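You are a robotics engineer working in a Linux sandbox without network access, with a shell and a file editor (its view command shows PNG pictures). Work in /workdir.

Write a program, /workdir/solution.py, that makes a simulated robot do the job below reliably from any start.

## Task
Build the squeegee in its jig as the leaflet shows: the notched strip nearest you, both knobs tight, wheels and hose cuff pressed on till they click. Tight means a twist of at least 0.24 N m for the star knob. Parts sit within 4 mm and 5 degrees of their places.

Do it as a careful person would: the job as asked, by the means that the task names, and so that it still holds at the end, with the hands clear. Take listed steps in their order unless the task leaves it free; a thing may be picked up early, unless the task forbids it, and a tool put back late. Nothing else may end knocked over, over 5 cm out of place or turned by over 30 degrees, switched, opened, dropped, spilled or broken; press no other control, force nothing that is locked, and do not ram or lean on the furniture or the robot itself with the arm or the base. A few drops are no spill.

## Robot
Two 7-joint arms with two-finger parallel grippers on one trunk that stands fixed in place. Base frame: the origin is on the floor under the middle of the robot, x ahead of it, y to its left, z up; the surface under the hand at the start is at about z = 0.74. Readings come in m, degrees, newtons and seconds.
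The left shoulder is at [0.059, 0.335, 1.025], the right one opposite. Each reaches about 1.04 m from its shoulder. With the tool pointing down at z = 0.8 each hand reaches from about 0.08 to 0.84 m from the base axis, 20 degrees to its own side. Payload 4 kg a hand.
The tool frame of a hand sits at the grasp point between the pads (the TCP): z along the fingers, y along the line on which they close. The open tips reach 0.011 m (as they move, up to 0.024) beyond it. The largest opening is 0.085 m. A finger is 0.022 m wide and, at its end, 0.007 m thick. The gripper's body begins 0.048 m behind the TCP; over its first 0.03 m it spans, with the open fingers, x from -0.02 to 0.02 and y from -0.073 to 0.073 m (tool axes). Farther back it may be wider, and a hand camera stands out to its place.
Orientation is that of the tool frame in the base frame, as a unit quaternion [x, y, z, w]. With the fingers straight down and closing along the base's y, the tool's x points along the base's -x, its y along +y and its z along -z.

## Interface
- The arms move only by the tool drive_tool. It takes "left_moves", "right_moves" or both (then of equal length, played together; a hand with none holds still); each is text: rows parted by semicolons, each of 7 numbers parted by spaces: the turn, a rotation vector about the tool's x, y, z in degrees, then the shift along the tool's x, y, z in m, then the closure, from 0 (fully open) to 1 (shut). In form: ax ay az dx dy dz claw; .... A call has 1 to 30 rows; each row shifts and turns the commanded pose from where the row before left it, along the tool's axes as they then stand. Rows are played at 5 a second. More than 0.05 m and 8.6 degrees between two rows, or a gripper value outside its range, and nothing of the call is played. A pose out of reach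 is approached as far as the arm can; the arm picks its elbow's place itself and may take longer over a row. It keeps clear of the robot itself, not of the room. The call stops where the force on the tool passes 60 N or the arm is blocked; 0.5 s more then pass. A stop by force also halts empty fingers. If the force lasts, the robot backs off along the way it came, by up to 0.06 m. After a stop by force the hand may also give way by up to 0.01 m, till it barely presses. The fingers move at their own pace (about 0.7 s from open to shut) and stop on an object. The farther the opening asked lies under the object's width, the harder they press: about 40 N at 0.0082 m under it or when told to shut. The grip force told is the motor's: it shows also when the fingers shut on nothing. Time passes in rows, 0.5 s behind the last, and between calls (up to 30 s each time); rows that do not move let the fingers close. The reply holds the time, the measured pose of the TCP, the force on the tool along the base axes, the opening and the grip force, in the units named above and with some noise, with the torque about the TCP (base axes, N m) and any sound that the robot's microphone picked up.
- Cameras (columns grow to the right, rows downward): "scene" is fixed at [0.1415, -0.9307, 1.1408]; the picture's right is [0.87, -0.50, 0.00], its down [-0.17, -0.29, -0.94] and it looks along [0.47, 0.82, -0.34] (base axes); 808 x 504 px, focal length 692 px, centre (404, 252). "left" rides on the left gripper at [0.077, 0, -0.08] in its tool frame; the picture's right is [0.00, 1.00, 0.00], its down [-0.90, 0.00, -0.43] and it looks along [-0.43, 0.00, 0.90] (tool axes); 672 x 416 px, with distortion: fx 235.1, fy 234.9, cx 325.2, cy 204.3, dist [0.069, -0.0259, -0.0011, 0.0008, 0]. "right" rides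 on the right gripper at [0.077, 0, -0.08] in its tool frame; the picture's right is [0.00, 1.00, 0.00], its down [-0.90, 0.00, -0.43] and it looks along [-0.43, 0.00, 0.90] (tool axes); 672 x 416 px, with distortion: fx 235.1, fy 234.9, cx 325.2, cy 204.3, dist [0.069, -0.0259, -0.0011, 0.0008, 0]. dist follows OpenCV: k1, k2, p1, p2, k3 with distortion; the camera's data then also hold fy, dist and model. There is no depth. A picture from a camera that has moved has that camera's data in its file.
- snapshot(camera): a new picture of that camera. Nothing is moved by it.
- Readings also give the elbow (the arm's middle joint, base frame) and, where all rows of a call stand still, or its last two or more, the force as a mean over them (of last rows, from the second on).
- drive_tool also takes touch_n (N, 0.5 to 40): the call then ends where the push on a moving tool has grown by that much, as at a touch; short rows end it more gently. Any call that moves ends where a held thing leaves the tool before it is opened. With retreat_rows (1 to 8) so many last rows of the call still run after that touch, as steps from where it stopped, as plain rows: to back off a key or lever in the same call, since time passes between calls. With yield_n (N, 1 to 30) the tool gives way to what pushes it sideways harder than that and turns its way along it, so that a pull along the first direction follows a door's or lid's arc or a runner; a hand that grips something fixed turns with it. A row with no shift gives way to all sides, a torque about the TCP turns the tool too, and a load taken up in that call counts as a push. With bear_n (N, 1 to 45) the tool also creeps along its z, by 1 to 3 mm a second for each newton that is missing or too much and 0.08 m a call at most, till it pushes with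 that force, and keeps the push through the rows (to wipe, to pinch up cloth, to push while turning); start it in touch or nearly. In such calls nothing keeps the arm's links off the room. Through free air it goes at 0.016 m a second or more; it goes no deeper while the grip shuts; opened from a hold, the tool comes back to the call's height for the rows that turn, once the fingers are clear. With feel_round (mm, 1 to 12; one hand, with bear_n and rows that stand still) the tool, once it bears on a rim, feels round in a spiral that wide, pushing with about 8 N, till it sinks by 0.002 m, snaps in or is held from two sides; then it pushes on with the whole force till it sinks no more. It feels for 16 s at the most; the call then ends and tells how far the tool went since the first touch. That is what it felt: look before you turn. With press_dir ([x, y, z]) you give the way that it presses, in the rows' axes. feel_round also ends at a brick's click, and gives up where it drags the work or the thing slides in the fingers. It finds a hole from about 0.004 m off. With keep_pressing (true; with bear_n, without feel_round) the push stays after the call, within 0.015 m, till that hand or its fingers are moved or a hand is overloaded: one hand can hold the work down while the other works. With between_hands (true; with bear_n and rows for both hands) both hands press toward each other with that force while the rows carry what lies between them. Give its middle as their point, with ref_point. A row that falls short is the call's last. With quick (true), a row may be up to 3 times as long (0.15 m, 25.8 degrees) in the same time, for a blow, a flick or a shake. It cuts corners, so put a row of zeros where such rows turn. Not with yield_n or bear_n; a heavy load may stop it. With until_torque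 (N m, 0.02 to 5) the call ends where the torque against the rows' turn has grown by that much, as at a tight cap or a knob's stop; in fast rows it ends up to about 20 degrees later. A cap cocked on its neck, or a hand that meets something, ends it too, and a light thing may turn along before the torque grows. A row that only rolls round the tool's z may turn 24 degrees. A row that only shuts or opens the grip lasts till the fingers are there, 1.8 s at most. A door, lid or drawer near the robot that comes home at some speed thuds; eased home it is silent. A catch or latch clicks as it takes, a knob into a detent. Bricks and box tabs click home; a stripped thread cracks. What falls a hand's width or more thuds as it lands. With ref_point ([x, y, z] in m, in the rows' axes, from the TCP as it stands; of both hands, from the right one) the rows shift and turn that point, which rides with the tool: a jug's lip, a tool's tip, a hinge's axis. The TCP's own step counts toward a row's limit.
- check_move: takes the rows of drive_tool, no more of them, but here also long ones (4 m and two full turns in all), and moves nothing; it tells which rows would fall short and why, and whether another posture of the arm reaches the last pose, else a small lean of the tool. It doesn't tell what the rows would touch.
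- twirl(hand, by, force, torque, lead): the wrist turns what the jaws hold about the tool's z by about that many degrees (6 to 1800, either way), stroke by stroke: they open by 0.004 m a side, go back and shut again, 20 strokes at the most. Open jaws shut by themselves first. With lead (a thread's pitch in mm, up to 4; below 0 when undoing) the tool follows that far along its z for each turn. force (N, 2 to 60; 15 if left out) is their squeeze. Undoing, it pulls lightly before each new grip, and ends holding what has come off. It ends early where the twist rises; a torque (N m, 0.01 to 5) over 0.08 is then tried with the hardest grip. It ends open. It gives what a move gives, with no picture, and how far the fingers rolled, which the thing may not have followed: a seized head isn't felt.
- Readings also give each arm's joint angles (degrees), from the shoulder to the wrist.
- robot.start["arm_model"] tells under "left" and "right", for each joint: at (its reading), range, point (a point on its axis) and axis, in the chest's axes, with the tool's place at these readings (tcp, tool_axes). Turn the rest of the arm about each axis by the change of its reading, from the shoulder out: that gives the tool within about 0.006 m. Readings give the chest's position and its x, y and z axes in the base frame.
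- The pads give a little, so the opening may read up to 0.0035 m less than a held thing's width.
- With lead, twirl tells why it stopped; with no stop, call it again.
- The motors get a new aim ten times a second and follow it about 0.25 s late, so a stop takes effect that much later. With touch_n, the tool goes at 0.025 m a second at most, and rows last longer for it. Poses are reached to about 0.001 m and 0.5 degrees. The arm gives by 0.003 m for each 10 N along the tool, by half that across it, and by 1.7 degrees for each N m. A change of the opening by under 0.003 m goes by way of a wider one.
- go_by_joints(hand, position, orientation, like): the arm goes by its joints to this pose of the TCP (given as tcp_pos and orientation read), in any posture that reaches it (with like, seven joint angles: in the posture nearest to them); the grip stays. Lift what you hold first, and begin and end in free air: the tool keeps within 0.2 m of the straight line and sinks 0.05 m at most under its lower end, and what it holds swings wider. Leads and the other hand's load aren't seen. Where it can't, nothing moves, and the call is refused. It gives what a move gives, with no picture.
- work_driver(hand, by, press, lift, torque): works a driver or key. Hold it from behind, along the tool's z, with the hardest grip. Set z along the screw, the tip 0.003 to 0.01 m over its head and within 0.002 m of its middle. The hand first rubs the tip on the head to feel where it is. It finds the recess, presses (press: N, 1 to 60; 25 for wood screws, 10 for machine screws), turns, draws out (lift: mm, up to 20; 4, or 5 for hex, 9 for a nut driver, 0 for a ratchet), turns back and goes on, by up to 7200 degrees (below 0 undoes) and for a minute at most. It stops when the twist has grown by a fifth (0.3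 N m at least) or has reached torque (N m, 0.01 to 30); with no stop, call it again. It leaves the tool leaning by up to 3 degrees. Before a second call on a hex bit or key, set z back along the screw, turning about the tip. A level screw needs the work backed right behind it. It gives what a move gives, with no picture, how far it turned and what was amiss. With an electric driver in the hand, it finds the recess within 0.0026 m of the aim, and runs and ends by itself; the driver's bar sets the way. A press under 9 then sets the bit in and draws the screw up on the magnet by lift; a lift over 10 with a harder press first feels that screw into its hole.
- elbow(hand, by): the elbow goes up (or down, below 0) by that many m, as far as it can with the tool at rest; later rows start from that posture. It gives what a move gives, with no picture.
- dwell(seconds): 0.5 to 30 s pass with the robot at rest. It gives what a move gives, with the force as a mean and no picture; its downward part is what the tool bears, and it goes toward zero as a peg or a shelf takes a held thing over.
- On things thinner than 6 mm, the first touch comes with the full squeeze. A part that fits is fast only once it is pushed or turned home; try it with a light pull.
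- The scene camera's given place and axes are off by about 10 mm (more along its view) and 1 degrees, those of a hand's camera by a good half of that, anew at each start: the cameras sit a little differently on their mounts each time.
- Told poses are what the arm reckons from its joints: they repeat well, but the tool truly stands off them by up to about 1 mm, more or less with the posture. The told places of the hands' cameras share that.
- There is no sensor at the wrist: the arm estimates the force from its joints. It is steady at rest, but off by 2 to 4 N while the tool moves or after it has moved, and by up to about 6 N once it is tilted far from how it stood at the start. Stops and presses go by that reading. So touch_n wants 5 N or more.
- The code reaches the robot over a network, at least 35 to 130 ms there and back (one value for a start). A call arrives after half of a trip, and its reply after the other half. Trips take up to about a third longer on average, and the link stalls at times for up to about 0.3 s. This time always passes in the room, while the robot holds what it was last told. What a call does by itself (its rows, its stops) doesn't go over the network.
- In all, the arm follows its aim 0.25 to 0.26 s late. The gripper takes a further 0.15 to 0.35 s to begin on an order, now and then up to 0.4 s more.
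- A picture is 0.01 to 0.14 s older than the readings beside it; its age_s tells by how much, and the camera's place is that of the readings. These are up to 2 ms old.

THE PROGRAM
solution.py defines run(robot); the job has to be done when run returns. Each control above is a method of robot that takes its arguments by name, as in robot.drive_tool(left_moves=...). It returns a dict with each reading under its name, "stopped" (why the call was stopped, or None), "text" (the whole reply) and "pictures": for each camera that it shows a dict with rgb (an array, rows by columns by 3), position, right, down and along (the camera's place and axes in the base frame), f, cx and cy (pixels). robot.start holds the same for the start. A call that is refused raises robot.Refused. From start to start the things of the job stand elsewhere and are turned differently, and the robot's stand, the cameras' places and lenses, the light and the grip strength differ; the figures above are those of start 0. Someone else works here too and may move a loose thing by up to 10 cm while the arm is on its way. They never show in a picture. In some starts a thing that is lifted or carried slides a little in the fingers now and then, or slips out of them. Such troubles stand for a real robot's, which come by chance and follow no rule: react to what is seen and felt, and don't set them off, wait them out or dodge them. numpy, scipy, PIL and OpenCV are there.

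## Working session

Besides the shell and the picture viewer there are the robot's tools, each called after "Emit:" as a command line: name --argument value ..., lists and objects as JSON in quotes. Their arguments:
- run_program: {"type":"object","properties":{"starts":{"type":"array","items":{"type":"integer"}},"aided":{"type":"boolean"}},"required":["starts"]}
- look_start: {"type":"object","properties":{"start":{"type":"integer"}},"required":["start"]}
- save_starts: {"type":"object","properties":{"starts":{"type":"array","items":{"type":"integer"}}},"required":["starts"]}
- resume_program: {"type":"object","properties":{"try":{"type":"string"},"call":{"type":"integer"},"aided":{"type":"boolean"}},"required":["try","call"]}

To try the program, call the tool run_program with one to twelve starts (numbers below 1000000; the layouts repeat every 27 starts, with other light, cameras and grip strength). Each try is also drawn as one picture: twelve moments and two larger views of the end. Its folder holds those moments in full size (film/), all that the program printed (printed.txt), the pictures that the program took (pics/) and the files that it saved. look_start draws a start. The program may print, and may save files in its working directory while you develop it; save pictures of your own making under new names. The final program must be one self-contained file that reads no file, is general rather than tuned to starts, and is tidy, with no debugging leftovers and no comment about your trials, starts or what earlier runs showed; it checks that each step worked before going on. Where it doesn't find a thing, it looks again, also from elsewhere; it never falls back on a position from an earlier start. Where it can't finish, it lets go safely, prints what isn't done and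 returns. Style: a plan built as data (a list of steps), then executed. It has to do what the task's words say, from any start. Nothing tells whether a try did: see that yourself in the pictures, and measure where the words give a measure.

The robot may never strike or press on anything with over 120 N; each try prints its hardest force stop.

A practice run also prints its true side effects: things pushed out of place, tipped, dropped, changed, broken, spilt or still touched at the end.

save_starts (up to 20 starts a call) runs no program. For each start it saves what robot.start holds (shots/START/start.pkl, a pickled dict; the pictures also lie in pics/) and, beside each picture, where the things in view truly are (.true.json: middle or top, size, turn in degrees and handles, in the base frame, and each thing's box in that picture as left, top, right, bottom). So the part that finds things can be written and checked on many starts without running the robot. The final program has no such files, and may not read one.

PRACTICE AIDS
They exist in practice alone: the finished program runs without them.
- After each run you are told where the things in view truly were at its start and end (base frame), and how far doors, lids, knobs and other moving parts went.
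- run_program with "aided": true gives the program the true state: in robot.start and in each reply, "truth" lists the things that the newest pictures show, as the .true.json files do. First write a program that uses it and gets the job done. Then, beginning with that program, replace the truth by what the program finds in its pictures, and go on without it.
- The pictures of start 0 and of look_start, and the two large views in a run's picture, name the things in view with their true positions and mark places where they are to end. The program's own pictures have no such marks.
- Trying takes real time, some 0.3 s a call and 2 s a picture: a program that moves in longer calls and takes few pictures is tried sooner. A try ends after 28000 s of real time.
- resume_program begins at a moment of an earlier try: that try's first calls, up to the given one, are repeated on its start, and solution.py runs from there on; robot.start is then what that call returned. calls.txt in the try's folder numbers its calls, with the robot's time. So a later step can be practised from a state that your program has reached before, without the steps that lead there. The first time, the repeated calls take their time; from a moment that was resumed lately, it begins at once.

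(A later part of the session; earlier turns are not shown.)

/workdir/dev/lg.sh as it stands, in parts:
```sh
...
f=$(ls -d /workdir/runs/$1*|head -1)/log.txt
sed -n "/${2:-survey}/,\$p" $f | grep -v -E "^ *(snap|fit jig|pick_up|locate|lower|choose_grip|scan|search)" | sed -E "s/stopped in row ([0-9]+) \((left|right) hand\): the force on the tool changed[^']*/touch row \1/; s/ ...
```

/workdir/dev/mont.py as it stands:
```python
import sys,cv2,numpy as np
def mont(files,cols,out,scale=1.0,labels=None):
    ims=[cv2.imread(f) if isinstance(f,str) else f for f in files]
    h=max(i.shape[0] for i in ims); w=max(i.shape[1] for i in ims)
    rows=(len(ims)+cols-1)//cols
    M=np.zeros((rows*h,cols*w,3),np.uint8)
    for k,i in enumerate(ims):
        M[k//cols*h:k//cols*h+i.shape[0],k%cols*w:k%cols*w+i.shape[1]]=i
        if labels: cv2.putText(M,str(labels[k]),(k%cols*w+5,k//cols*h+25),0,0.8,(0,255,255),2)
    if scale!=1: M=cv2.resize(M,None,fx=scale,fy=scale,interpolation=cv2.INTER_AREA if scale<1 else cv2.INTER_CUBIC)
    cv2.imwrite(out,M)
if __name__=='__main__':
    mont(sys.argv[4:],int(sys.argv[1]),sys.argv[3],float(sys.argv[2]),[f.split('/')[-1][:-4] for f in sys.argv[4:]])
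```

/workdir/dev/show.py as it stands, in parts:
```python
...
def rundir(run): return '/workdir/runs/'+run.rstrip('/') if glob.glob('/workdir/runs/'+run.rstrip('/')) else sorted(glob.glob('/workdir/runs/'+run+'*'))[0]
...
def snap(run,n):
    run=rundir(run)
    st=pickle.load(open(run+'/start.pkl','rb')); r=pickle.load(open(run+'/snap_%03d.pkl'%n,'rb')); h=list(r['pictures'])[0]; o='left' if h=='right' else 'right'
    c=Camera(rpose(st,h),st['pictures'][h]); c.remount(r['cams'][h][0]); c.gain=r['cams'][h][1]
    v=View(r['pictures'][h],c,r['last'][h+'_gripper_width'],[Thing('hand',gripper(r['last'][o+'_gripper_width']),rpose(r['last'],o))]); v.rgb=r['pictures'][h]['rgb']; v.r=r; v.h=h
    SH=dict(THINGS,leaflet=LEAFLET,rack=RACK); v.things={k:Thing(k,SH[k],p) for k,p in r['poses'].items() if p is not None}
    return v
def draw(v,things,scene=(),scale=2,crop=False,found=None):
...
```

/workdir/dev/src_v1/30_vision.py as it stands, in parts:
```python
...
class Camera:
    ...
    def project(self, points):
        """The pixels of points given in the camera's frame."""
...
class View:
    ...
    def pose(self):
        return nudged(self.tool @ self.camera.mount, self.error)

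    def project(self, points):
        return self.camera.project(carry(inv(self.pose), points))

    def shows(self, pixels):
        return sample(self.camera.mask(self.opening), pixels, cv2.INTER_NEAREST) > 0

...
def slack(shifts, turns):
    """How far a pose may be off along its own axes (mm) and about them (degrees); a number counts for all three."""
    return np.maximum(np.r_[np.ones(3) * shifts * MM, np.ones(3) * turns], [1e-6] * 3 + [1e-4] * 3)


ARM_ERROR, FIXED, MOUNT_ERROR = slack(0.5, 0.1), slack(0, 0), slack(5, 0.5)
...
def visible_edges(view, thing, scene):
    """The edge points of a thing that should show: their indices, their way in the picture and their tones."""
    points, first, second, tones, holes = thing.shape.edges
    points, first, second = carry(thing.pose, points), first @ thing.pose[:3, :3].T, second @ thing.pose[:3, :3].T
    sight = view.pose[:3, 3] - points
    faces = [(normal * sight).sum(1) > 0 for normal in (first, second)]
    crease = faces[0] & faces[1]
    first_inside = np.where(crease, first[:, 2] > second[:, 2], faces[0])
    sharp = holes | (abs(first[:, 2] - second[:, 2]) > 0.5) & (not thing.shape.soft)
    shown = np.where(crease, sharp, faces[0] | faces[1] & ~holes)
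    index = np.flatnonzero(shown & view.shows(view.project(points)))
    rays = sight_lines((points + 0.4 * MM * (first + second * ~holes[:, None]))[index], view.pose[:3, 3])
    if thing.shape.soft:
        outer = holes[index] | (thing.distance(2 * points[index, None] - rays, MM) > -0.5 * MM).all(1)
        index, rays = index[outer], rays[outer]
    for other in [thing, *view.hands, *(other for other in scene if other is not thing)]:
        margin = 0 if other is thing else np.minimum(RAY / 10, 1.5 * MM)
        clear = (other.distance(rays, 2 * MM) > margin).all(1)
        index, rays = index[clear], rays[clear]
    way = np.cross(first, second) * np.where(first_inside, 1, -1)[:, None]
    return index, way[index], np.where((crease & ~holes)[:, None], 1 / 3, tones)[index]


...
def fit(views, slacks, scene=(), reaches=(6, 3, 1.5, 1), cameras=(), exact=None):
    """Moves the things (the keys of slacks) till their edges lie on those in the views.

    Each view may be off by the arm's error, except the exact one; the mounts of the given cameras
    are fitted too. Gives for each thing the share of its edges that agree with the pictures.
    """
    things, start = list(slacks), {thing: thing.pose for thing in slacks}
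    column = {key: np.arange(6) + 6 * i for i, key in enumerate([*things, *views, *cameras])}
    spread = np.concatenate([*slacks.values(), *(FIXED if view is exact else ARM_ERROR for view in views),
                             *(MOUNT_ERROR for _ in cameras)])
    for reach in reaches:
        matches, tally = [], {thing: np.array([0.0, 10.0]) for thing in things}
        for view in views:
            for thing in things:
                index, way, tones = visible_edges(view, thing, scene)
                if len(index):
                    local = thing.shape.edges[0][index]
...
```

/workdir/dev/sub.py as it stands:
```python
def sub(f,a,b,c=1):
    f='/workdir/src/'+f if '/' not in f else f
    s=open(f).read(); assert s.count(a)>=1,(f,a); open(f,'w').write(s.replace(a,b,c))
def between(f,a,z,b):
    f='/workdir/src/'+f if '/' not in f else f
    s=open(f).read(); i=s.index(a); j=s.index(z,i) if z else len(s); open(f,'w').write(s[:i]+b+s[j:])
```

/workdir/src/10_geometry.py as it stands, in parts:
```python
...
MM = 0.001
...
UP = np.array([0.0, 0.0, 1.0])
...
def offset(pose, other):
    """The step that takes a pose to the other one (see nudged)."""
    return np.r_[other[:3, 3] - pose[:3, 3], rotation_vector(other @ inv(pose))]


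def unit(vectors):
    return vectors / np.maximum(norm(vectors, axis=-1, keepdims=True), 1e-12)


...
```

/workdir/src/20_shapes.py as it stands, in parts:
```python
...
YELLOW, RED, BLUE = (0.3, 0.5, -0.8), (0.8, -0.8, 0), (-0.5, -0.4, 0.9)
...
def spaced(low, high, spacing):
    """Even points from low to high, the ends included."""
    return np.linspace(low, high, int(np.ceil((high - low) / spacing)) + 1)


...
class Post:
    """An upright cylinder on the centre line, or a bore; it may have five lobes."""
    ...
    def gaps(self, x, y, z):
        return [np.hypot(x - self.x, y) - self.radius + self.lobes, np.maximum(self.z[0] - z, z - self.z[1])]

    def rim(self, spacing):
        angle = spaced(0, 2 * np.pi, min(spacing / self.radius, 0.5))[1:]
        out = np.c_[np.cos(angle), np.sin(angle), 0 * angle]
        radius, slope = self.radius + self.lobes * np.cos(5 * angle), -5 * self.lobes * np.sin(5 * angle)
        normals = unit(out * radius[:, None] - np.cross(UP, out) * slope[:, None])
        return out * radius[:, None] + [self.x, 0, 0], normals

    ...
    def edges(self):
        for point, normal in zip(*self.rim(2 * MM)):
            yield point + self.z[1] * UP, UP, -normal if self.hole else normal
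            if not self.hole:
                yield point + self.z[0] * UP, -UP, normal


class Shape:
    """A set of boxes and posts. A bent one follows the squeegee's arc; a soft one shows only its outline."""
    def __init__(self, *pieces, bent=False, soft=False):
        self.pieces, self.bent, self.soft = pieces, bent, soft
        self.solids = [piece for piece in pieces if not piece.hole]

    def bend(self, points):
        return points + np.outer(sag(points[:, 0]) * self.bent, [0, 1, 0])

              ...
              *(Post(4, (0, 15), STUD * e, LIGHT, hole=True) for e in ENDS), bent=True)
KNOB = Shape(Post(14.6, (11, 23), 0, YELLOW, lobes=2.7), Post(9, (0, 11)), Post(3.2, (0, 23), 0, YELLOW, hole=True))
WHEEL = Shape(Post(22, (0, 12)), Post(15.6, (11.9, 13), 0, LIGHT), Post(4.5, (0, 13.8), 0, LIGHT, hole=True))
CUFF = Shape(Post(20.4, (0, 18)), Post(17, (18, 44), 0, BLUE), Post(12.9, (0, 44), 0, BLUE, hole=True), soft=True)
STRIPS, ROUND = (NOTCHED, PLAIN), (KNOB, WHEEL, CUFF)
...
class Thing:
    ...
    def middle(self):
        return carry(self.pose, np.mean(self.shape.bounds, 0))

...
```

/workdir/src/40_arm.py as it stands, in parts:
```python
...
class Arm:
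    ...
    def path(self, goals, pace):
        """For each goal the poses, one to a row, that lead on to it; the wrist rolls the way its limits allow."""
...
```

View /workdir/dev/m.png

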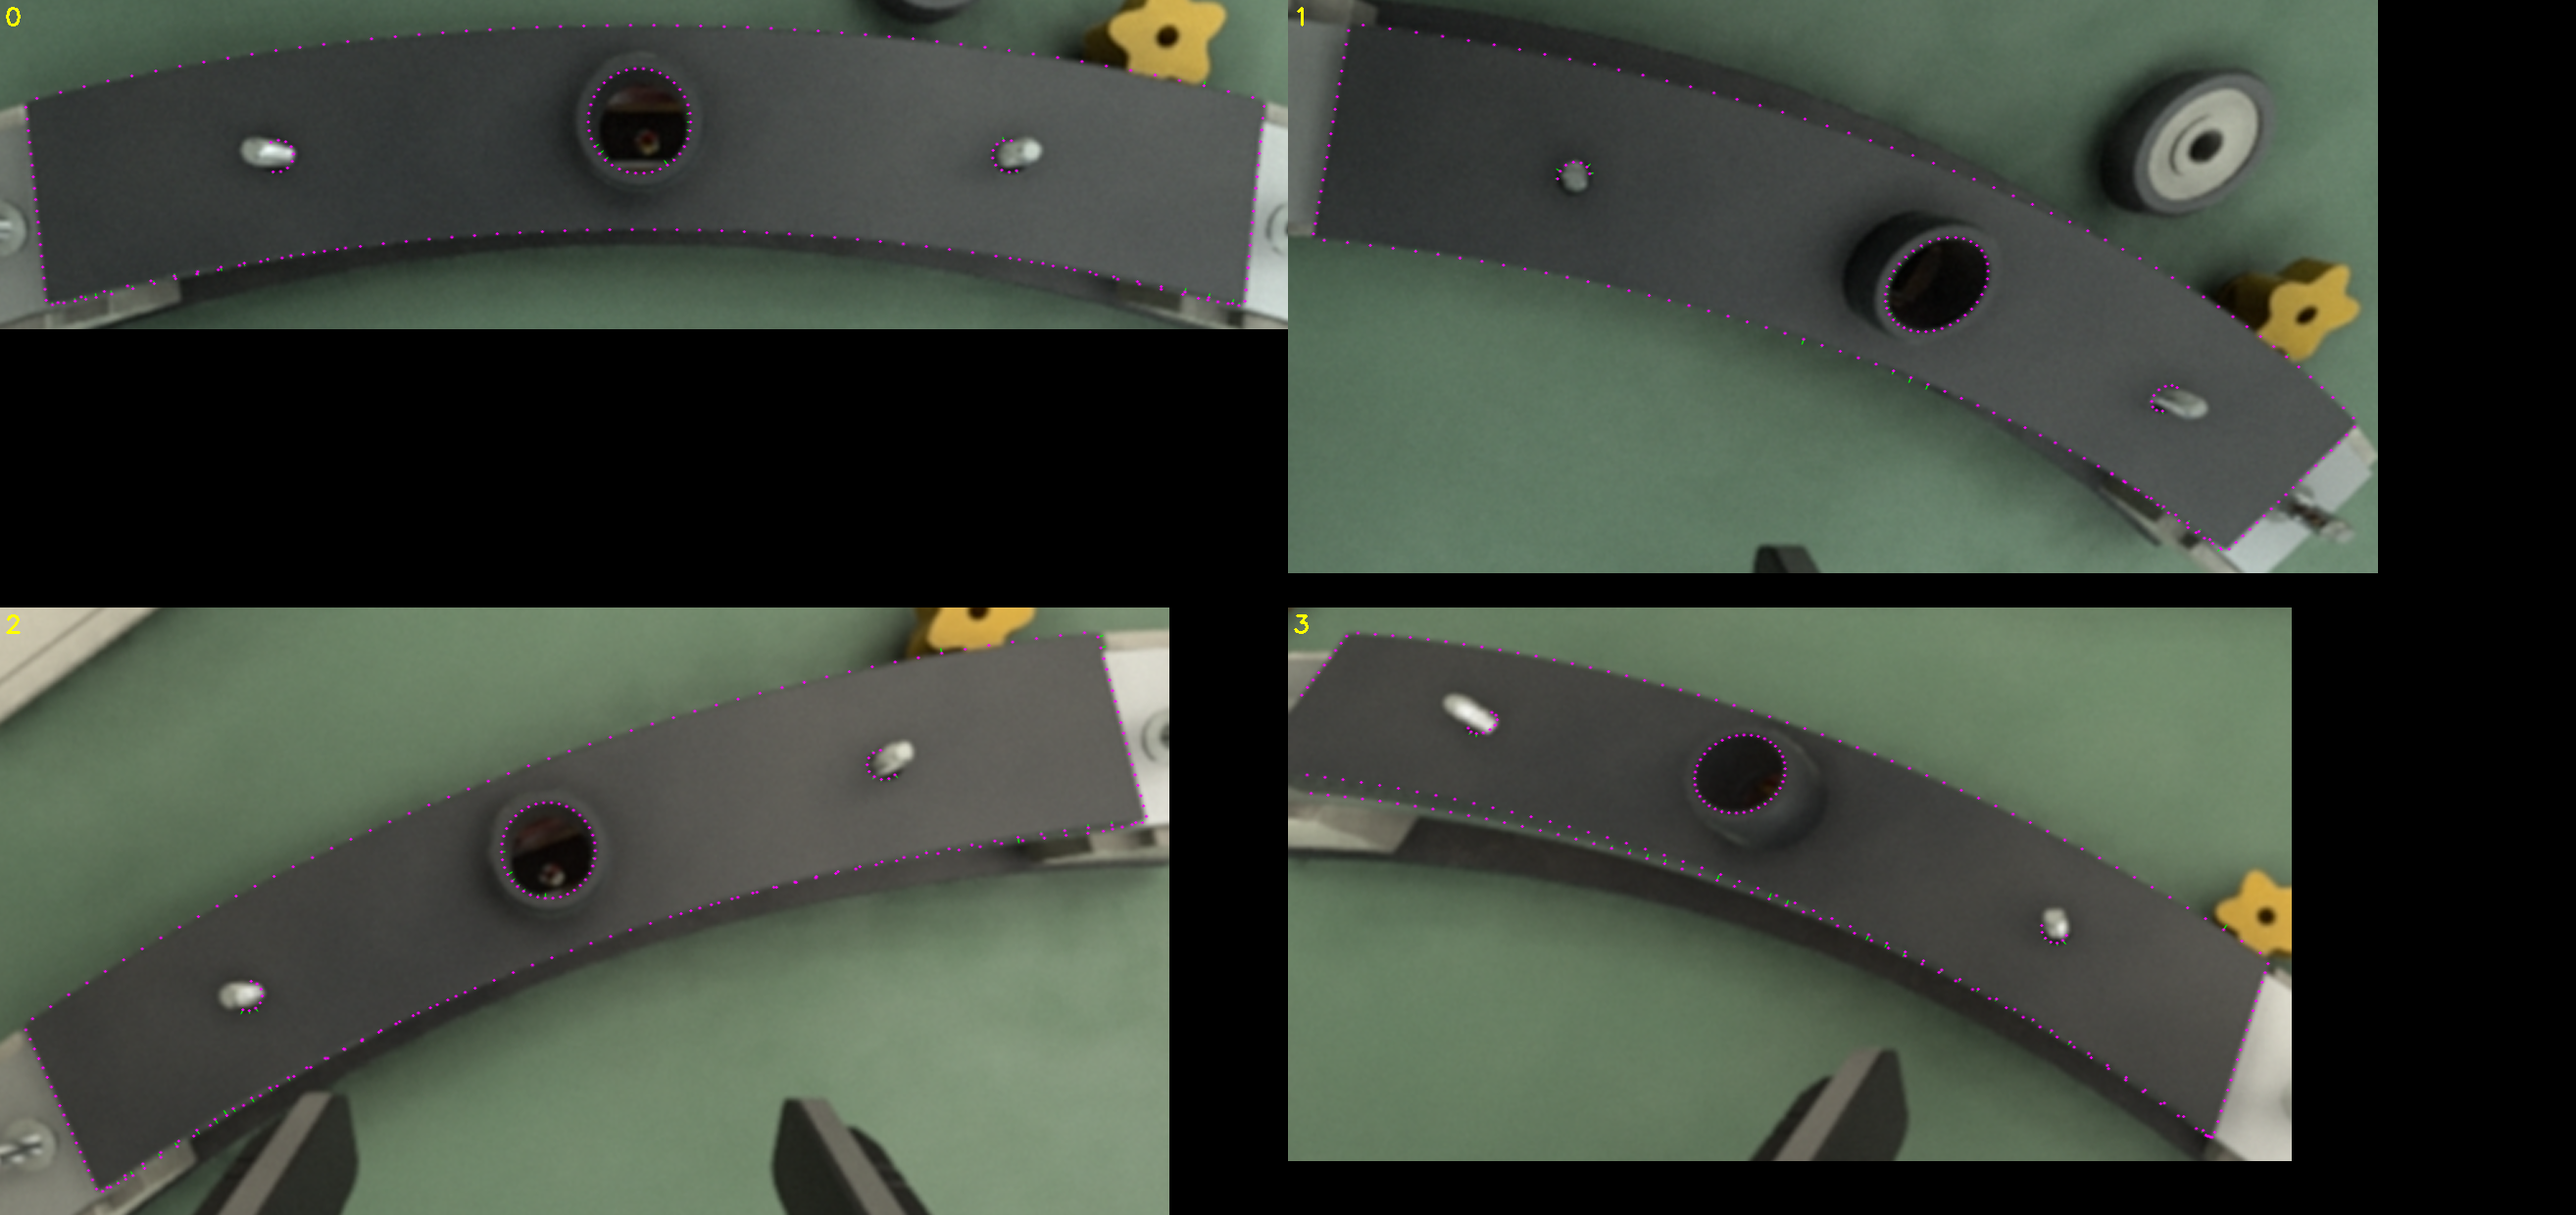

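```bash
cd /workdir; for k in 5 6 11; do grep -B4 -A1 "TROUBLE the .* slipped" runs/019_start$k/log.txt | grep -v "^ *TROUBLE\|^--" | sed -E 's/ +/ /g' | cut -c1-250|grep "\[.*drive_tool\|close_on\|bring_in\|set_down"; ls runs/019_start$k/film | tail -3 | tr '\n' ' '; done; cat > /tmp/v.py <<'EOF'
import sys; sys.path.insert(0,'/workdir/dev')
from show import *
ims=[]
for run,p,r in [('019_start5',(.564,-.008,.774),.23),('019_start6',(.714,-.237,.753),.05),('019_start11',(.613,.046,.786),.18)]:
    N=len(glob.glob(rundir(run)+'/snap_*.pkl')); c=[]
    for n in range(N-15,N+1):
        v=snap(run,n); px=v.project(np.array([p]))[0]; d=norm(v.pose[:3,3]-p)
        if v.shows(px[None])[0] and 60<px[0]<610 and 40<px[1]<370: c.append((d,n,v,px))
    c.sort(key=lambda x:x[0])
    for d,n,v,px in (c[0],c[2]):
        R=int(r*235/d*1.2); M=np.float32([[220/R,0,220-px[0]*220/R],[0,220/R,170-px[1]*220/R]]); ims.append(cv2.warpAffine(v.rgb[:,:,::-1],M,(440,340),flags=cv2.INTER_CUBIC))
mont([ims[i] for i in (0,2,4,1,3,5)],3,'/workdir/dev/m.png',1,list(range(6)))
EOF
python3 /tmp/v.py
```

```text
 bring_in left frame (t=112.8 cpu=31)
 [59 drive_tool left t=117.5] [605. -11.2 841.8] F [1.1, 2.2, -0.3] w 0.0 ['stopped in row 4 (left hand): the held thing left the tool; the commanded pose is now the measured one']
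09_402s.png 10_472s.png 11_576s.png  bring_in left notched strip (t=182.3 cpu=34)
 [100 drive_tool left t=185.4] [750.8 185.5 829.2] F [0.9, -1.3, -1.4] w 0.0 ['stopped in row 6 (left hand): the held thing left the tool; the commanded pose is now the measured one']
 close_on left plain strip (t=394.1 cpu=53)
 bring_in left plain strip (t=401.2 cpu=53)
 bring_in right first knob (t=661.0 cpu=73)
 [355 drive_tool right t=667.3] [ 663.4 -132. 858.6] F [1.5, 2.5, 0.6] w 0.0 ['heard: thud', 'stopped in row 12 (right hand): the held thing left the tool; the commanded pose is now the measured one']
09_1238s.png 10_1449s.png 11_1686s.png  bring_in left notched strip (t=307.4 cpu=44)
 [155 drive_tool left t=314.6] [648.8 92.8 902.7] F [-0.9, 1.7, -0.4] w 0.0 ['stopped in row 17 (left hand): the held thing left the tool; the commanded pose is now the measured one']
09_741s.png 10_879s.png 11_1018s.png 
```

View /workdir/dev/m.png

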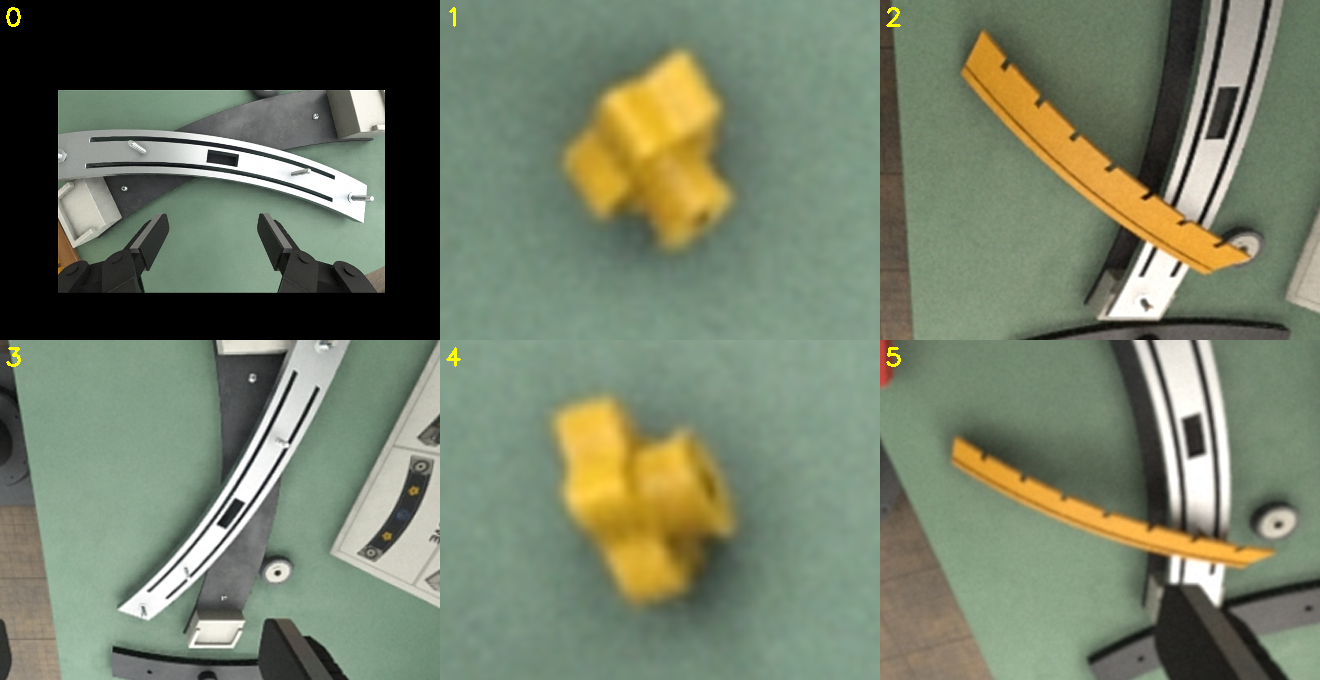

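```bash
cd /workdir; f() { sed -E "s/stopped in row ([0-9]+) \((left|right) hand\): the force on the tool changed[^']*/touch row \1/; s/ +/ /g; s/drive_tool //; s/ cpu=[0-9]+//" | grep -v "^ *snap\|fit jig\|^ lower" | cut -c1-175; }; echo == 0; grep -B8 -m1 "TROUBLE the left hand did not" runs/019_start0/log.txt | f; echo == 8;  grep -B18 -m1 "TROUBLE the cuff has" runs/019_start8/log.txt | f | grep -v "fit cover"|tail -5; echo == 13; sed -n '/bring_in.*second wheel/,/TROUBLE/p' runs/019_start13/log.txt | f | grep -v "fit cover\|line_up\|click\|False"| head -22; echo; for k in 0 1 4 6 8 9 13 14 23 25; do echo -n "$k: "; awk '/^ *slot /{d=match($0,/[^ ]/);s=1;next} s&&/-> (True|False)/&&match($0,/[^ ]/)==d+2{printf "%s ",$2;s=0}' runs/019_start$k/log.txt; done
```

```text
== 0
 [136 left t=264.8] [669.9 -32.2 857.5] F [-0.5, -1.9, 0.5] w 0.0092 ['left hand out of reach, approached as far as the arm can: row 2 (row 2: joint 4 at its end (1 is at the 
 [137 left t=268.2] [668.9 -27.7 842.8] F [0.9, -2.7, 2.6] w 0.0092 []
 lay left (t=268.2)
 [138 left t=269.8] [669. -29.3 833.9] F [1.0, -4.5, 3.6] w 0.0092 []
 -> left 25.8
 -> False
 -> False
 TROUBLE the left hand did not arrive: out of reach
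== 8
 fit cuff 0.54 moved [-2.07 2.21 1.14 4.9 6.27 0. ] at [604.16 87.87 859.02] err [ 0.16 -0.13 1.02]
 fit cuff 0.57 moved [ 2.65 -1.97 0.83 -5.83 -5.8 -0.01] at [603.19 88.7 858.67] err [-0.81 0.7 0.67]
 fit cuff 0.55 moved [-3.37 3.51 1.62 8.43 10. -0.01] at [604.59 87.58 859.26] err [ 0.59 -0.42 1.26]
 fit cuff 0.56 moved [ 4.2 -2.97 1. -8.9 -9.69 0. ] at [602.86 89.19 858.58] err [-1.14 1.19 0.58]
 TROUBLE the cuff has shifted in the fingers
== 13
 bring_in right second wheel (t=1031.8)
 fit second wheel 0.74 moved [ 0.15 0.35 0.06 0.86 -0.97 0. ] at [527.63 117.12 831.69] err [-0.37 0.12 0.69]
 -> in hand [ 0.15 0.35 0.06 0.86 -0.97 0. ] move [ 1.14 -1.16 -40.19 0. 0. -0. ]
 [376 right t=1048.3] [529.6 116.3 828.3] F [-0.4, -0.6, 1.3] w 0.0425 ['touch row 8']
 -> left 19.4
 fit second wheel 0.74 moved [ 0.07 0.11 0.07 -0.33 -0.43 -0. ] at [529.01 116.62 827.16] err [0.01 0.62 1.16]
 -> in hand [ 0.22 0.46 0.13 0.53 -1.4 -0.01] move [ -0.22 -0.89 -35.66 -0. 0. 0. ]
 [383 right t=1055.2] [529.8 115.6 828.2] F [-0.8, 0.6, 2.2] w 0.0425 ['touch row 8']
 -> left 19.4
 fit second wheel 0.75 moved [ 0.08 -0.17 0.24 0.22 0.1 -0. ] at [529.43 116.03 826.8 ] err [-0.57 0.03 0.8 ]
 -> in hand [ 0.3 0.28 0.37 0.75 -1.3 -0. ] move [ 0.32 -0.32 -35.3 0. 0. 0. ]
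 [390 right t=1062.0] [530.1 115.3 828.3] F [0.4, 1.2, 1.0] w 0.0425 ['touch row 8']
 -> left 19.7
 fit second wheel 0.74 moved [ 0.15 -0.14 -0.21 -0.16 0.07 -0. ] at [529.66 115.39 826.19] err [-0.34 0.39 1.19]
 -> in hand [ 0.45 0.14 0.17 0.59 -1.23 -0. ] move [ -1.94 0.3 -34.69 -0. 0. -0. ]
 [395 right t=1067.2] [527.7 115.7 828.2] F [-0.4, 0.7, 1.0] w 0.0425 ['touch row 7']
 -> left 19.4
 fit second wheel 0.73 moved [ 0.04 0.24 0.27 0.13 -0.08 0. ] at [527.74 115.82 827.06] err [-0.26 0.82 1.06]
 -> in hand [ 0.48 0.38 0.44 0.71 -1.31 -0. ] move [ 1. -1.29 -35.56 0. 0. 0. ]
 [400 right t=1072.6] [530. 114.1 828.4] F [-0.4, 1.4, 1.5] w 0.0425 ['touch row 9']
 -> left 19.9
 fit second wheel 0.73 moved [-0.05 0.12 -0.12 -0.03 -0.04 0. ] at [529.11 114.11 826.35] err [0.11 0.11 1.35]

0: True False True 1: True True 4: True True 6: True True 8: True True 9: True True 13: True True 14: True True 23: True True 25: True True True 
```

```bash
cd /workdir; grep -h "out of reach, appr" runs/019_start*/log.txt | sed -E 's/ +/ /g' | cut -c1-200; grep -h -i "joint 4" runs/019_start0/calls.txt | head -3 | cut -c1-400; sed -n '/bring_in.*plain/,/TROUBLE/p' runs/019_start0/log.txt | sed -E 's/ +/ /g' | cut -c1-200 | head -12; echo; for k in 13 9; do grep -E "fit (cover|frame)|^ *(install|bring_in)" runs/019_start$k/log.txt | sed -n '/install cover/,$p' | sed -E 's/ +/ /g; s/\(t=.*//; s/at \[[^]]*\]//' | cut -c1-100 | uniq | awk '/bring_in/{p=1} /install/{p=0} p' | head -24; done; grep -h -A1 "screw " runs/019_start*/log.txt | grep -c lower; grep -h -i "feel\|felt\|sank" runs/019_start*/log.txt | sed -E 's/ +/ /g' | cut -c1-200
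```

```text
 [136 drive_tool left t=264.8] [669.9 -32.2 857.5] F [-0.5, -1.9, 0.5] w 0.0092 ['left hand out of reach, approached as far as the arm can: row 2 (row 2: joint 4 at its end (1 is at the should']
 [243 drive_tool right t=451.1] [718.7 -60.7 857. ] F [-1.4, -1.6, -0.6] w 0.0092 ['right hand out of reach, approached as far as the arm can: row 1 (row 1: joint 4 at its end (1 is at the shoul']
 bring_in left plain strip (t=242.0 cpu=37)
 snap 40 left call 129
 snap 41 right call 131
 line_up left frame (t=258.4 cpu=38)
 snap 42 left call 132
 fit plain strip 0.93 moved [-0.24 0.91 0.99 0.43 -0.07 0.71] at [662. -60.45 831.33] err [-0. -0.45 0.33]
 fit jig 0.59 moved [-0. -0. 0. -0. 0. -0.] at [636.98 -60.61 759. ] err 
 fit frame 0.90 moved [ 1.12 -0.31 -0. 0. -0. -0.02] at [638.52 -61.4 790. ] err [ 0.52 -0.4 -0. ]
 -> in hand [-0.24 0.91 0.99 0.43 -0.07 0.71] move [ -0.17 -1.01 -60.94 -0.09 0.43 -0.76]
 slot left (t=260.4 cpu=38)
 [134 drive_tool left t=261.5] [668.1 -33.1 858.9] F [-1.3, -1.7, -1.3] w 0.0092 []
 [135 drive_tool left t=262.7] [669.4 -32.7 859.8] F [-0.6, -2.0, 0.1] w 0.0092 []

 bring_in right cover 
 fit cover 0.76 moved [ 0.5 -0.2 -7.3 -0.08 -0.09 0.19]  err [-0.28 -0.56 -0.24]
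 fit frame 0.76 moved [ 0.32 -0.58 0. -0. -0. 0.04]  err [-1.27 -0.58 -0. ]
 fit cover 0.74 moved [-0.48 0.24 0.3 -0.05 -0.21 0.1 ]  err [-0.31 -0.44 0.45]
 bring_in right first knob 
 fit cover 0.84 moved [-0.61 -0.07 -0. 0. -0. -0.01]  err [-0.42 0.18 0.5 ]
 bring_in right second knob 
 fit cover 0.74 moved [ 1.28 -0.54 0. 0. 0. -0.38]  err [ 0.05 -1.03 0.5 ]
 bring_in right first wheel 
 fit cover 0.78 moved [ 0.24 0.53 0. -0. -0. -0.14]  err [-0.42 -0.25 0.5 ]
 bring_in right second wheel 
 fit cover 0.74 moved [ 0.79 1.26 0. -0. 0. -0.01]  err [ 0.83 -1.04 0.5 ]
 fit cover 0.71 moved [0.22 0.2 0. 0. 0. 0.06]  err [ 1.03 -1.26 0.5 ]
 fit cover 0.69 moved [-0.02 0.09 0. 0. 0. 0.04]  err [ 1.12 -1.25 0.5 ]
 fit cover 0.69 moved [0.05 0.01 0. 0. 0. 0.02]  err [ 1.12 -1.3 0.5 ]
 fit cover 0.70 moved [-0.06 0.09 0. 0. 0. 0.01]  err [ 1.22 -1.24 0.5 ]
 fit cover 0.68 moved [-0.06 -0.08 0. 0. 0. -0. ]  err [ 1.13 -1.18 0.5 ]
 fit cover 0.71 moved [-0. -0.01 0. -0. 0. 0.01]  err [ 1.13 -1.18 0.5 ]
 fit cover 0.70 moved [0.02 0.05 0. 0. 0. 0.01]  err [ 1.17 -1.2 0.5 ]
 bring_in right second wheel 
 fit cover 0.71 moved [ 0.12 0.19 -0. 0. -0. 0.04]  err [ 1.37 -1.32 0.5 ]
 fit cover 0.67 moved [-0.09 0.04 -0. 0. 0. 0.03]  err [ 1.41 -1.23 0.5 ]
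 fit cover 0.72 moved [-0.09 0.04 0. 0. 0. 0.06]  err [ 1.44 -1.15 0.5 ]
 fit cover 0.67 moved [0.04 0.1 0. 0. 0. 0.02]  err [ 1.54 -1.19 0.5 ]
 bring_in right cover 
 fit cover 0.80 moved [-0.01 0.04 -7.22 -0.09 -0.65 0.23]  err [ 0.06 -0.71 0.05]
 fit frame 0.79 moved [ 0.53 -0.79 0. -0. -0. 0.07]  err [-0.8 -0.44 -0. ]
 fit cover 0.65 moved [-0.77 -0.03 0.41 0.22 0.16 0.12]  err [-0.21 -0.15 0.61]
 bring_in right first knob 
 fit cover 0.78 moved [-0.26 -0.02 -0. 0. 0. -0.15]  err [-0.19 0.13 0.5 ]
 bring_in right second knob 
 fit cover 0.60 moved [ 0.1 -0.67 0. 0. 0. -0.47]  err [ 0.14 -0.88 0.5 ]
 bring_in right first wheel 
 fit cover 0.90 moved [-0.66 -0.05 -0. -0. 0. 0.01]  err [ 0.09 -0.23 0.5 ]
 bring_in right second wheel 
 fit cover 0.66 moved [ 0.9 -0.09 0. -0. 0. 0.01]  err [ 0.01 -1.13 0.5 ]
 bring_in left cuff 
 fit cover 0.63 moved [-0.4 -0.3 -0. 0. 0. 0.21]  err [-0.29 0.23 0.5 ]
 fit cover 0.64 moved [-0.04 -0.03 -0. 0. 0. 0.04]  err [-0.32 0.26 0.5 ]
 fit cover 0.64 moved [-0.09 0.02 -0. 0. 0. 0.01]  err [-0.3 0.35 0.5 ]
 fit cover 0.65 moved [ 0.08 -0.06 -0. 0. 0. 0.01]  err [-0.36 0.27 0.5 ]
 fit cover 0.63 moved [-0.12 0.09 -0. 0. 0. -0. ]  err [-0.27 0.39 0.5 ]
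 fit cover 0.61 moved [-0.13 -0.08 -0. 0. 0. 0.04]  err [-0.35 0.51 0.5 ]
 fit cover 0.62 moved [ 0.05 0.11 -0. 0. 0. -0.03]  err [-0.25 0.47 0.5 ]
 bring_in right cuff 
 fit cover 0.58 moved [-1.88 0.02 -0. 0. -0. 0.07]  err [-0.23 2.34 0.5 ]
 fit cover 0.64 moved [-0.57 0.06 -0. 0. -0. 0.07]  err [-0.18 2.9 0.5 ]
 fit cover 0.63 moved [-0.15 0.01 -0. 0. -0. 0.02]  err [-0.17 3.04 0.5 ]
17
 [547 drive_tool left t=1221.8] [698.8 35.1 836.2] F [0.7, 0.1, 1.4] w 0.0316 ['the left tool went since the first touch: [0.0004, 0.0051, -0.0034]', 'stopped in row 3 (left hand): it sank and bears a
```

```bash
cd /workdir; sed -n '/bring_in.*second knob/,/twirl/p' runs/019_start25/log.txt | sed -E 's/ +/ /g' | cut -c1-140 | head -14;  for p in "13 second wheel" "9 cuff" "8 cuff"; do set -- $p; sed -n "/bring_in.*$2 $3/,/fit/p" runs/019_start$1/log.txt | grep "snap\|bring" | tr -s ' ' | tr '\n' ';'; echo; done;  sed -n '/bring_in.*cuff/,$p' runs/019_start9/log.txt | grep -E "fit cuff|left [0-9]|TROUBLE|bring_in" | sed -E 's/ +/ /g; s/at \[[^]]*\]//' | cut -c1-110 | head -30 | awk 'NR<4||NR>8'
```

```text
 bring_in left second knob (t=1199.1 cpu=116)
 snap 172 left call 541
 snap 173 right call 543
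 line_up left frame (t=1207.8 cpu=117)
 snap 174 left call 544
 fit second knob 0.77 moved [ 0.23 0.68 0.63 -0.25 -0.69 0.4 ] at [693.48 33.15 839.7 ] err [ 1.48 4.15 -0.3 ]
 fit jig 0.50 moved [-0. 0. 0. -0. 0. 0.] at [687.03 -60.06 759. ] err 
 fit cover 0.86 moved [ 1.23 1.4 -0. -0. 0. -0.56] at [694.98 -61.41 799.5 ] err [-0.02 0.59 0.5 ]
 -> in hand [ 0.23 0.68 0.63 -0.25 -0.69 0.4 ] move [ 2.29 -0.3 -29.19 0. -0. -0. ]
 screw left (t=1209.8 cpu=117)
 lower left (t=1209.8 cpu=117)
 [546 drive_tool left t=1211.5] [698.4 30.1 839.5] F [-1.2, 1.8, 6.0] w 0.0316 []
 -> left 2.8
 [547 drive_tool left t=1221.8] [698.8 35.1 836.2] F [0.7, 0.1, 1.4] w 0.0316 ['the left tool went since the first touch: [0.0004, 0.0051, -
 bring_in right second wheel (t=1031.8 cpu=66); snap 112 right call 369; snap 113 left call 371; snap 114 right call 372; bring_in right second wheel (t=1187.5 cpu=76); snap 147 right call 477; snap 148 left call 479; snap 149 right call 480;
 bring_in left cuff (t=1012.0 cpu=61); snap 106 left call 366; snap 107 right call 368; snap 108 left call 369; bring_in right cuff (t=1108.3 cpu=69); snap 126 right call 423; snap 127 left call 425; snap 128 right call 426; bring_in left cuff (t=1260.5 cpu=79); snap 161 left call 530; snap 162 right call 532; snap 163 left call 533;
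 bring_in left cuff (t=1637.5 cpu=144); snap 282 left call 763; snap 283 right call 765; snap 284 left call 766; bring_in left cuff (t=1738.6 cpu=156); snap 302 left call 820; snap 303 right call 822; snap 304 left call 823;
 bring_in left cuff (t=1012.0 cpu=61)
 fit cuff 0.59 moved [ 0.38 1.82 -0.59 0.44 -0.29 -0. ]  err [-0.01 1.31 -0.15]
 fit cuff 0.59 moved [ 0.61 3.3 -0.27 4.06 -0.81 0. ]  err [-0.05 1.01 0. ]
 TROUBLE the cuff has shifted in the fingers
 TROUBLE the cuff has shifted in the fingers
 TROUBLE the cuff has shifted in the fingers
 TROUBLE the cuff has shifted in the fingers
 fit cuff 0.72 moved [ 0.1 -1.16 0. 0. -0. -13.35]  err [ 0.06 -1.16 0. ]
 fit cuff 0.93 moved [ 0.86 0.5 0.18 -0. -0.01 2.98]  err [ 1.02 -0.91 0.18]
 fit cuff 0.88 moved [-0.47 -0.4 -0.42 0.17 -0.11 0. ]  err [ 0.42 -1.25 -0.24]
 bring_in right cuff (t=1108.3 cpu=69)
 fit cuff 0.70 moved [ 0.75 -0.72 0.41 -0.03 -0.45 0. ]  err [-0.29 -0.69 0.14]
 -> left 15.9
 fit cuff 0.71 moved [-0.32 -0.46 -0.25 -1.75 0.52 -0. ]  err [-0.01 -0.68 0.68]
 -> left 15.7
 fit cuff 0.74 moved [-0.32 -0.61 0.18 -0.91 0.52 -0. ]  err [-0.1 -0.79 -0.14]
 -> left 15.8
 fit cuff 0.71 moved [-0.23 0.12 -0.03 -0.15 0.12 0. ]  err [ 0.28 -1.37 -0.07]
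 -> left 15.7
 fit cuff 0.71 moved [ 0.03 0.07 0.18 -0.12 0.19 0. ]  err [ 0.1 -1.33 -0. ]
 -> left 16.2
 fit cuff 0.71 moved [-0.1 -0.16 0.03 0.03 0.29 -0. ]  err [-0.28 -1.17 -0.17]
 -> left 1.4
 -> left 1.4
 fit cuff 0.72 moved [-0.11 -0.32 -0.14 -0.47 0.2 0. ]  err [ 0.24 -0.99 -0. ]
```

```bash
cd /workdir; cat > /tmp/v.py <<'EOF'
import sys; sys.path.insert(0,'/workdir/dev')
from show import *
ims=[]
for run,ns,after,name in [('019_start13',(113,114),115,'second wheel'),('019_start9',(127,128),131,'cuff'),('019_start9',(107,108),108,'cuff')]:
    T=snap(run,after).things; S=list(T.values())
    for n in ns:
        v=snap(run,n); t=v.things[name]; S=[x for x in S if x.name!=name]+[t]
        im=draw(v,[t,T['cover']],S,2,found=2); c=(v.project(t.middle[None])[0]*2).astype(int); x=int(np.clip(c[0]-300,0,744)); y=int(np.clip(c[1]-190,0,472)); ims.append(im[y:y+360,x:x+600])
mont(ims,2,'/workdir/dev/m.png',1,list(range(6)))
EOF
python3 /tmp/v.py
```

```text
(no output)
```

View /workdir/dev/m.png

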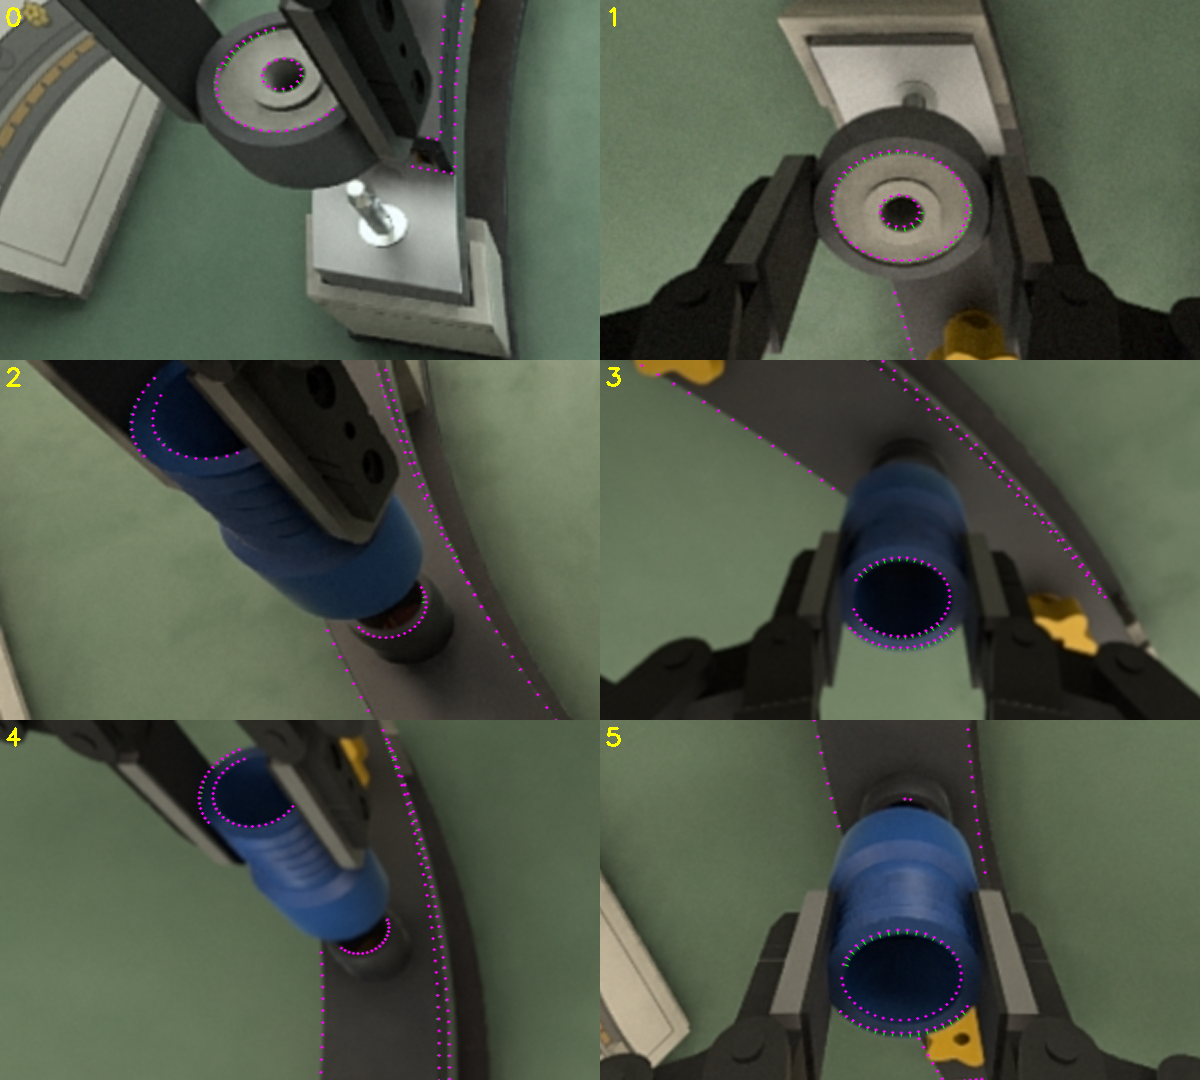

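```bash
cd /workdir; cat > dev/agree.py <<'EOF'
# agreement of right and wrong fits, by part and context
import re,glob,sys,collections,numpy as np
D=collections.defaultdict(list)
for f in glob.glob('/workdir/runs/%s*/log.txt'%sys.argv[1]):
    st=[]
    for l in open(f):
        d=len(l)-len(l.lstrip()); w=l.split()
        if '(t=' in l: st=[x for x in st if x[0]<d]+[(d,w[0])]
        m=re.match(r' *fit (.*) ([01]\.\d\d) moved.*err \[(.*)\]',l)
        if m:
            ctx=[x for x in st if x[0]<d][-1][1]; e=np.linalg.norm([float(x) for x in m[3].split()]); n=m[1].split()[-1]
            D[n,ctx,'ok' if e<(4.5 if n=='knob' else 2.5) else 'far' if e>8 else 'mid'].append(float(m[2]))
for n,ctx in sorted({k[:2] for k in D}):
    print('%-6s %-10s'%(n,ctx),*['%s %3d %s'%(t,len(D[n,ctx,t]),np.percentile(D[n,ctx,t],[0,10,50,100]).round(2)) for t in ('ok','mid','far') if D[n,ctx,t]])
EOF
python3 dev/agree.py 019 | grep -v survey
```

```text
cover  close_on   ok  10 [0.69 0.71 0.74 0.82]
cover  install    ok  17 [0.54 0.57 0.6  0.79]
cover  line_up    ok  90 [0.47 0.59 0.76 0.91] mid  10 [0.6  0.61 0.64 0.72]
cover  locate     ok  10 [0.74 0.75 0.89 0.94] far   1 [0. 0. 0. 0.]
cover  take_stock ok  46 [0.58 0.6  0.84 0.94] mid   2 [0.6  0.61 0.64 0.67] far 110 [0.08 0.11 0.16 0.4 ]
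cuff   close_on   ok  14 [0.85 0.87 0.88 0.88]
cuff   install    ok   8 [0.87 0.89 0.93 0.93]
cuff   line_up    ok  39 [0.54 0.57 0.67 0.75] mid   1 [0.52 0.52 0.52 0.52]
cuff   locate     ok  14 [0.91 0.93 0.93 0.94]
cuff   take_stock ok  73 [0.42 0.63 0.78 0.95] far   1 [0.15 0.15 0.15 0.15]
frame  close_on   ok  10 [0.94 0.94 0.96 0.97] mid   1 [0.9 0.9 0.9 0.9] far   1 [0.86 0.86 0.86 0.86]
frame  install    ok  11 [0.89 0.92 0.93 0.94]
frame  line_up    ok  57 [0.49 0.79 0.9  0.96] mid   3 [0.56 0.56 0.58 0.6 ]
frame  locate     ok  10 [0.87 0.9  0.93 0.96] mid   1 [0.83 0.83 0.83 0.83] far   8 [0.44 0.44 0.48 0.74]
frame  take_stock ok  10 [0.83 0.84 0.94 0.96] mid   1 [0.3 0.3 0.3 0.3] far  29 [0.26 0.54 0.64 0.82]
knob   close_on   ok  22 [0.71 0.76 0.83 0.88]
knob   install    ok  50 [0.12 0.21 0.84 0.9 ] mid   1 [0.15 0.15 0.15 0.15]
knob   line_up    ok  17 [0.69 0.71 0.79 0.84]
knob   locate     ok  66 [0.17 0.26 0.88 0.92]
knob   take_stock ok 451 [0.21 0.38 0.84 0.93] mid  47 [0.27 0.29 0.34 0.49] far  36 [0.   0.   0.14 0.31]
strip  close_on   ok  35 [0.84 0.86 0.88 0.93]
strip  hand_over  ok   5 [0.87 0.87 0.88 0.92]
strip  install    ok  29 [0.75 0.81 0.86 0.88] mid  15 [0.57 0.65 0.79 0.86]
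strip  line_up    ok  22 [0.79 0.83 0.9  0.94]
strip  locate     ok  48 [0.62 0.72 0.89 0.96] mid  18 [0.59 0.59 0.62 0.75]
strip  take_stock ok  73 [0.19 0.82 0.95 0.98] mid  63 [0.12 0.34 0.81 0.96] far 346 [0.   0.06 0.18 0.8 ]
wheel  close_on   ok  20 [0.81 0.85 0.87 0.87] mid   1 [0.85 0.85 0.85 0.85]
wheel  install    ok  24 [0.02 0.27 0.68 0.84]
wheel  line_up    ok  30 [0.73 0.74 0.82 0.92]
wheel  locate     ok  21 [0.76 0.86 0.89 0.93]
wheel  take_stock ok 182 [0.53 0.9  0.96 0.98]
```

```bash
cd /workdir; cp -r src dev/src_v2; cat > /tmp/e.py <<'EOF'
import sys; sys.path.insert(0,'/workdir/dev')
from sub import *
sub('20_shapes.py','''        return [np.hypot(x - self.x, y) - self.radius + self.lobes, np.maximum(self.z[0] - z, z - self.z[1])]
''','''        radius = self.radius + (self.lobes and self.lobes * np.cos(5 * np.arctan2(y, x)))
        return [np.hypot(x - self.x, y) - radius, np.maximum(self.z[0] - z, z - self.z[1])]
''')
sub('20_shapes.py','''        for point, normal in zip(*self.rim(2 * MM)):
            yield point + self.z[1] * UP, UP, -normal if self.hole else normal
            if not self.hole:
                yield point + self.z[0] * UP, -UP, normal
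''','''        points, normals = self.rim(2 * MM)
        flanks = (unit(normals + np.roll(normals, step, 0)) for step in (1, -1))
        for point, normal, before, after in zip(points, normals, *flanks):
            yield point + self.z[1] * UP, UP, -normal if self.hole else normal
            if not self.hole:
                yield point + self.z[0] * UP, -UP, normal
                yield from ((point + z * UP, before, after) for z in spaced(*self.z, 2.5 * MM)[1:-1])
''')
sub('20_shapes.py','''        self.solids = [piece for piece in pieces if not piece.hole]
''','''        self.solids = [piece for piece in pieces if not piece.hole]
        self.one_colour = len({solid.tone for solid in self.solids}) == 1
        self.lathed = all(isinstance(piece, Post) and not piece.lobes for piece in pieces)
''')
sub('20_shapes.py','''KNOB = Shape(Post(14.6, (11, 23), 0, YELLOW, lobes=2.7), Post(9, (0, 11)), Post(3.2, (0, 23), 0, YELLOW, hole=True))''','''KNOB = Shape(Post(14.6, (11, 23), 0, YELLOW, lobes=2.7), Post(9, (0, 11), 0, YELLOW),
             Post(3.2, (0, 23), 0, YELLOW, hole=True))''')
sub('20_shapes.py','''CUFF = Shape(Post(20.4, (0, 18)), Post(17, (18, 44), 0, BLUE), Post(12.9, (0, 44), 0, BLUE, hole=True), soft=True)''','''CUFF = Shape(Post(20.4, (0, 18), 0, BLUE), Post(17, (18, 44), 0, BLUE), Post(12.9, (0, 44), 0, BLUE, hole=True),
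             soft=True)''')
sub('30_vision.py','    if thing.shape.soft:\n        outer','    if thing.shape.one_colour:\n        outer')
sub('30_vision.py','''    spread = np.concatenate([*slacks.values(), *(FIXED''','''    spread = np.concatenate([*(slacks[thing] * np.r_[np.ones(5), 1e-3 if thing.shape.lathed else 1] for thing in things),
                             *(FIXED''')
EOF
python3 /tmp/e.py; cat > /tmp/v.py <<'EOF'
import sys; sys.path.insert(0,'/workdir/dev')
from show import *
ims=[]
def crop(v,t,S,sc=3,w=200,h=170):
    im=cv2.copyMakeBorder(draw(v,[t],S,sc,found=1.5),h,h,w,w,0); c=(v.project(t.middle[None])[0]*sc).astype(int); return im[c[1]:c[1]+2*h,c[0]:c[0]+2*w]
for run,ns,name in [('019_start9',(127,128),'cuff'),('019_start9',(107,108),'cuff'),('019_start25',(173,174),'second knob')]:
    vs=[snap(run,n) for n in ns]; T=vs[1].things; t=T[name]; S=list(T.values()); p=t.pose
    print(fit(vs,{t:slack(2,(3,3,1)),T['jig']:FIXED},S,(5,3,1.5,1))[t],offset(np.eye(4),inv(p)@t.pose)*K)
    ims+=[crop(v,t,S) for v in vs]
mont(ims,3,'/workdir/dev/m.png',1,list(range(6)))
EOF
python3 /tmp/v.py
```

```text
0.8 [ 0.84 -0.57  0.48 -0.14 -0.61 -0.  ]
0.7413793103448276 [ 0.04  1.21 -0.66 -0.    0.19  0.  ]
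0.8899082568807339 [-0.3   0.79  0.3   0.68  0.35  0.35]
```

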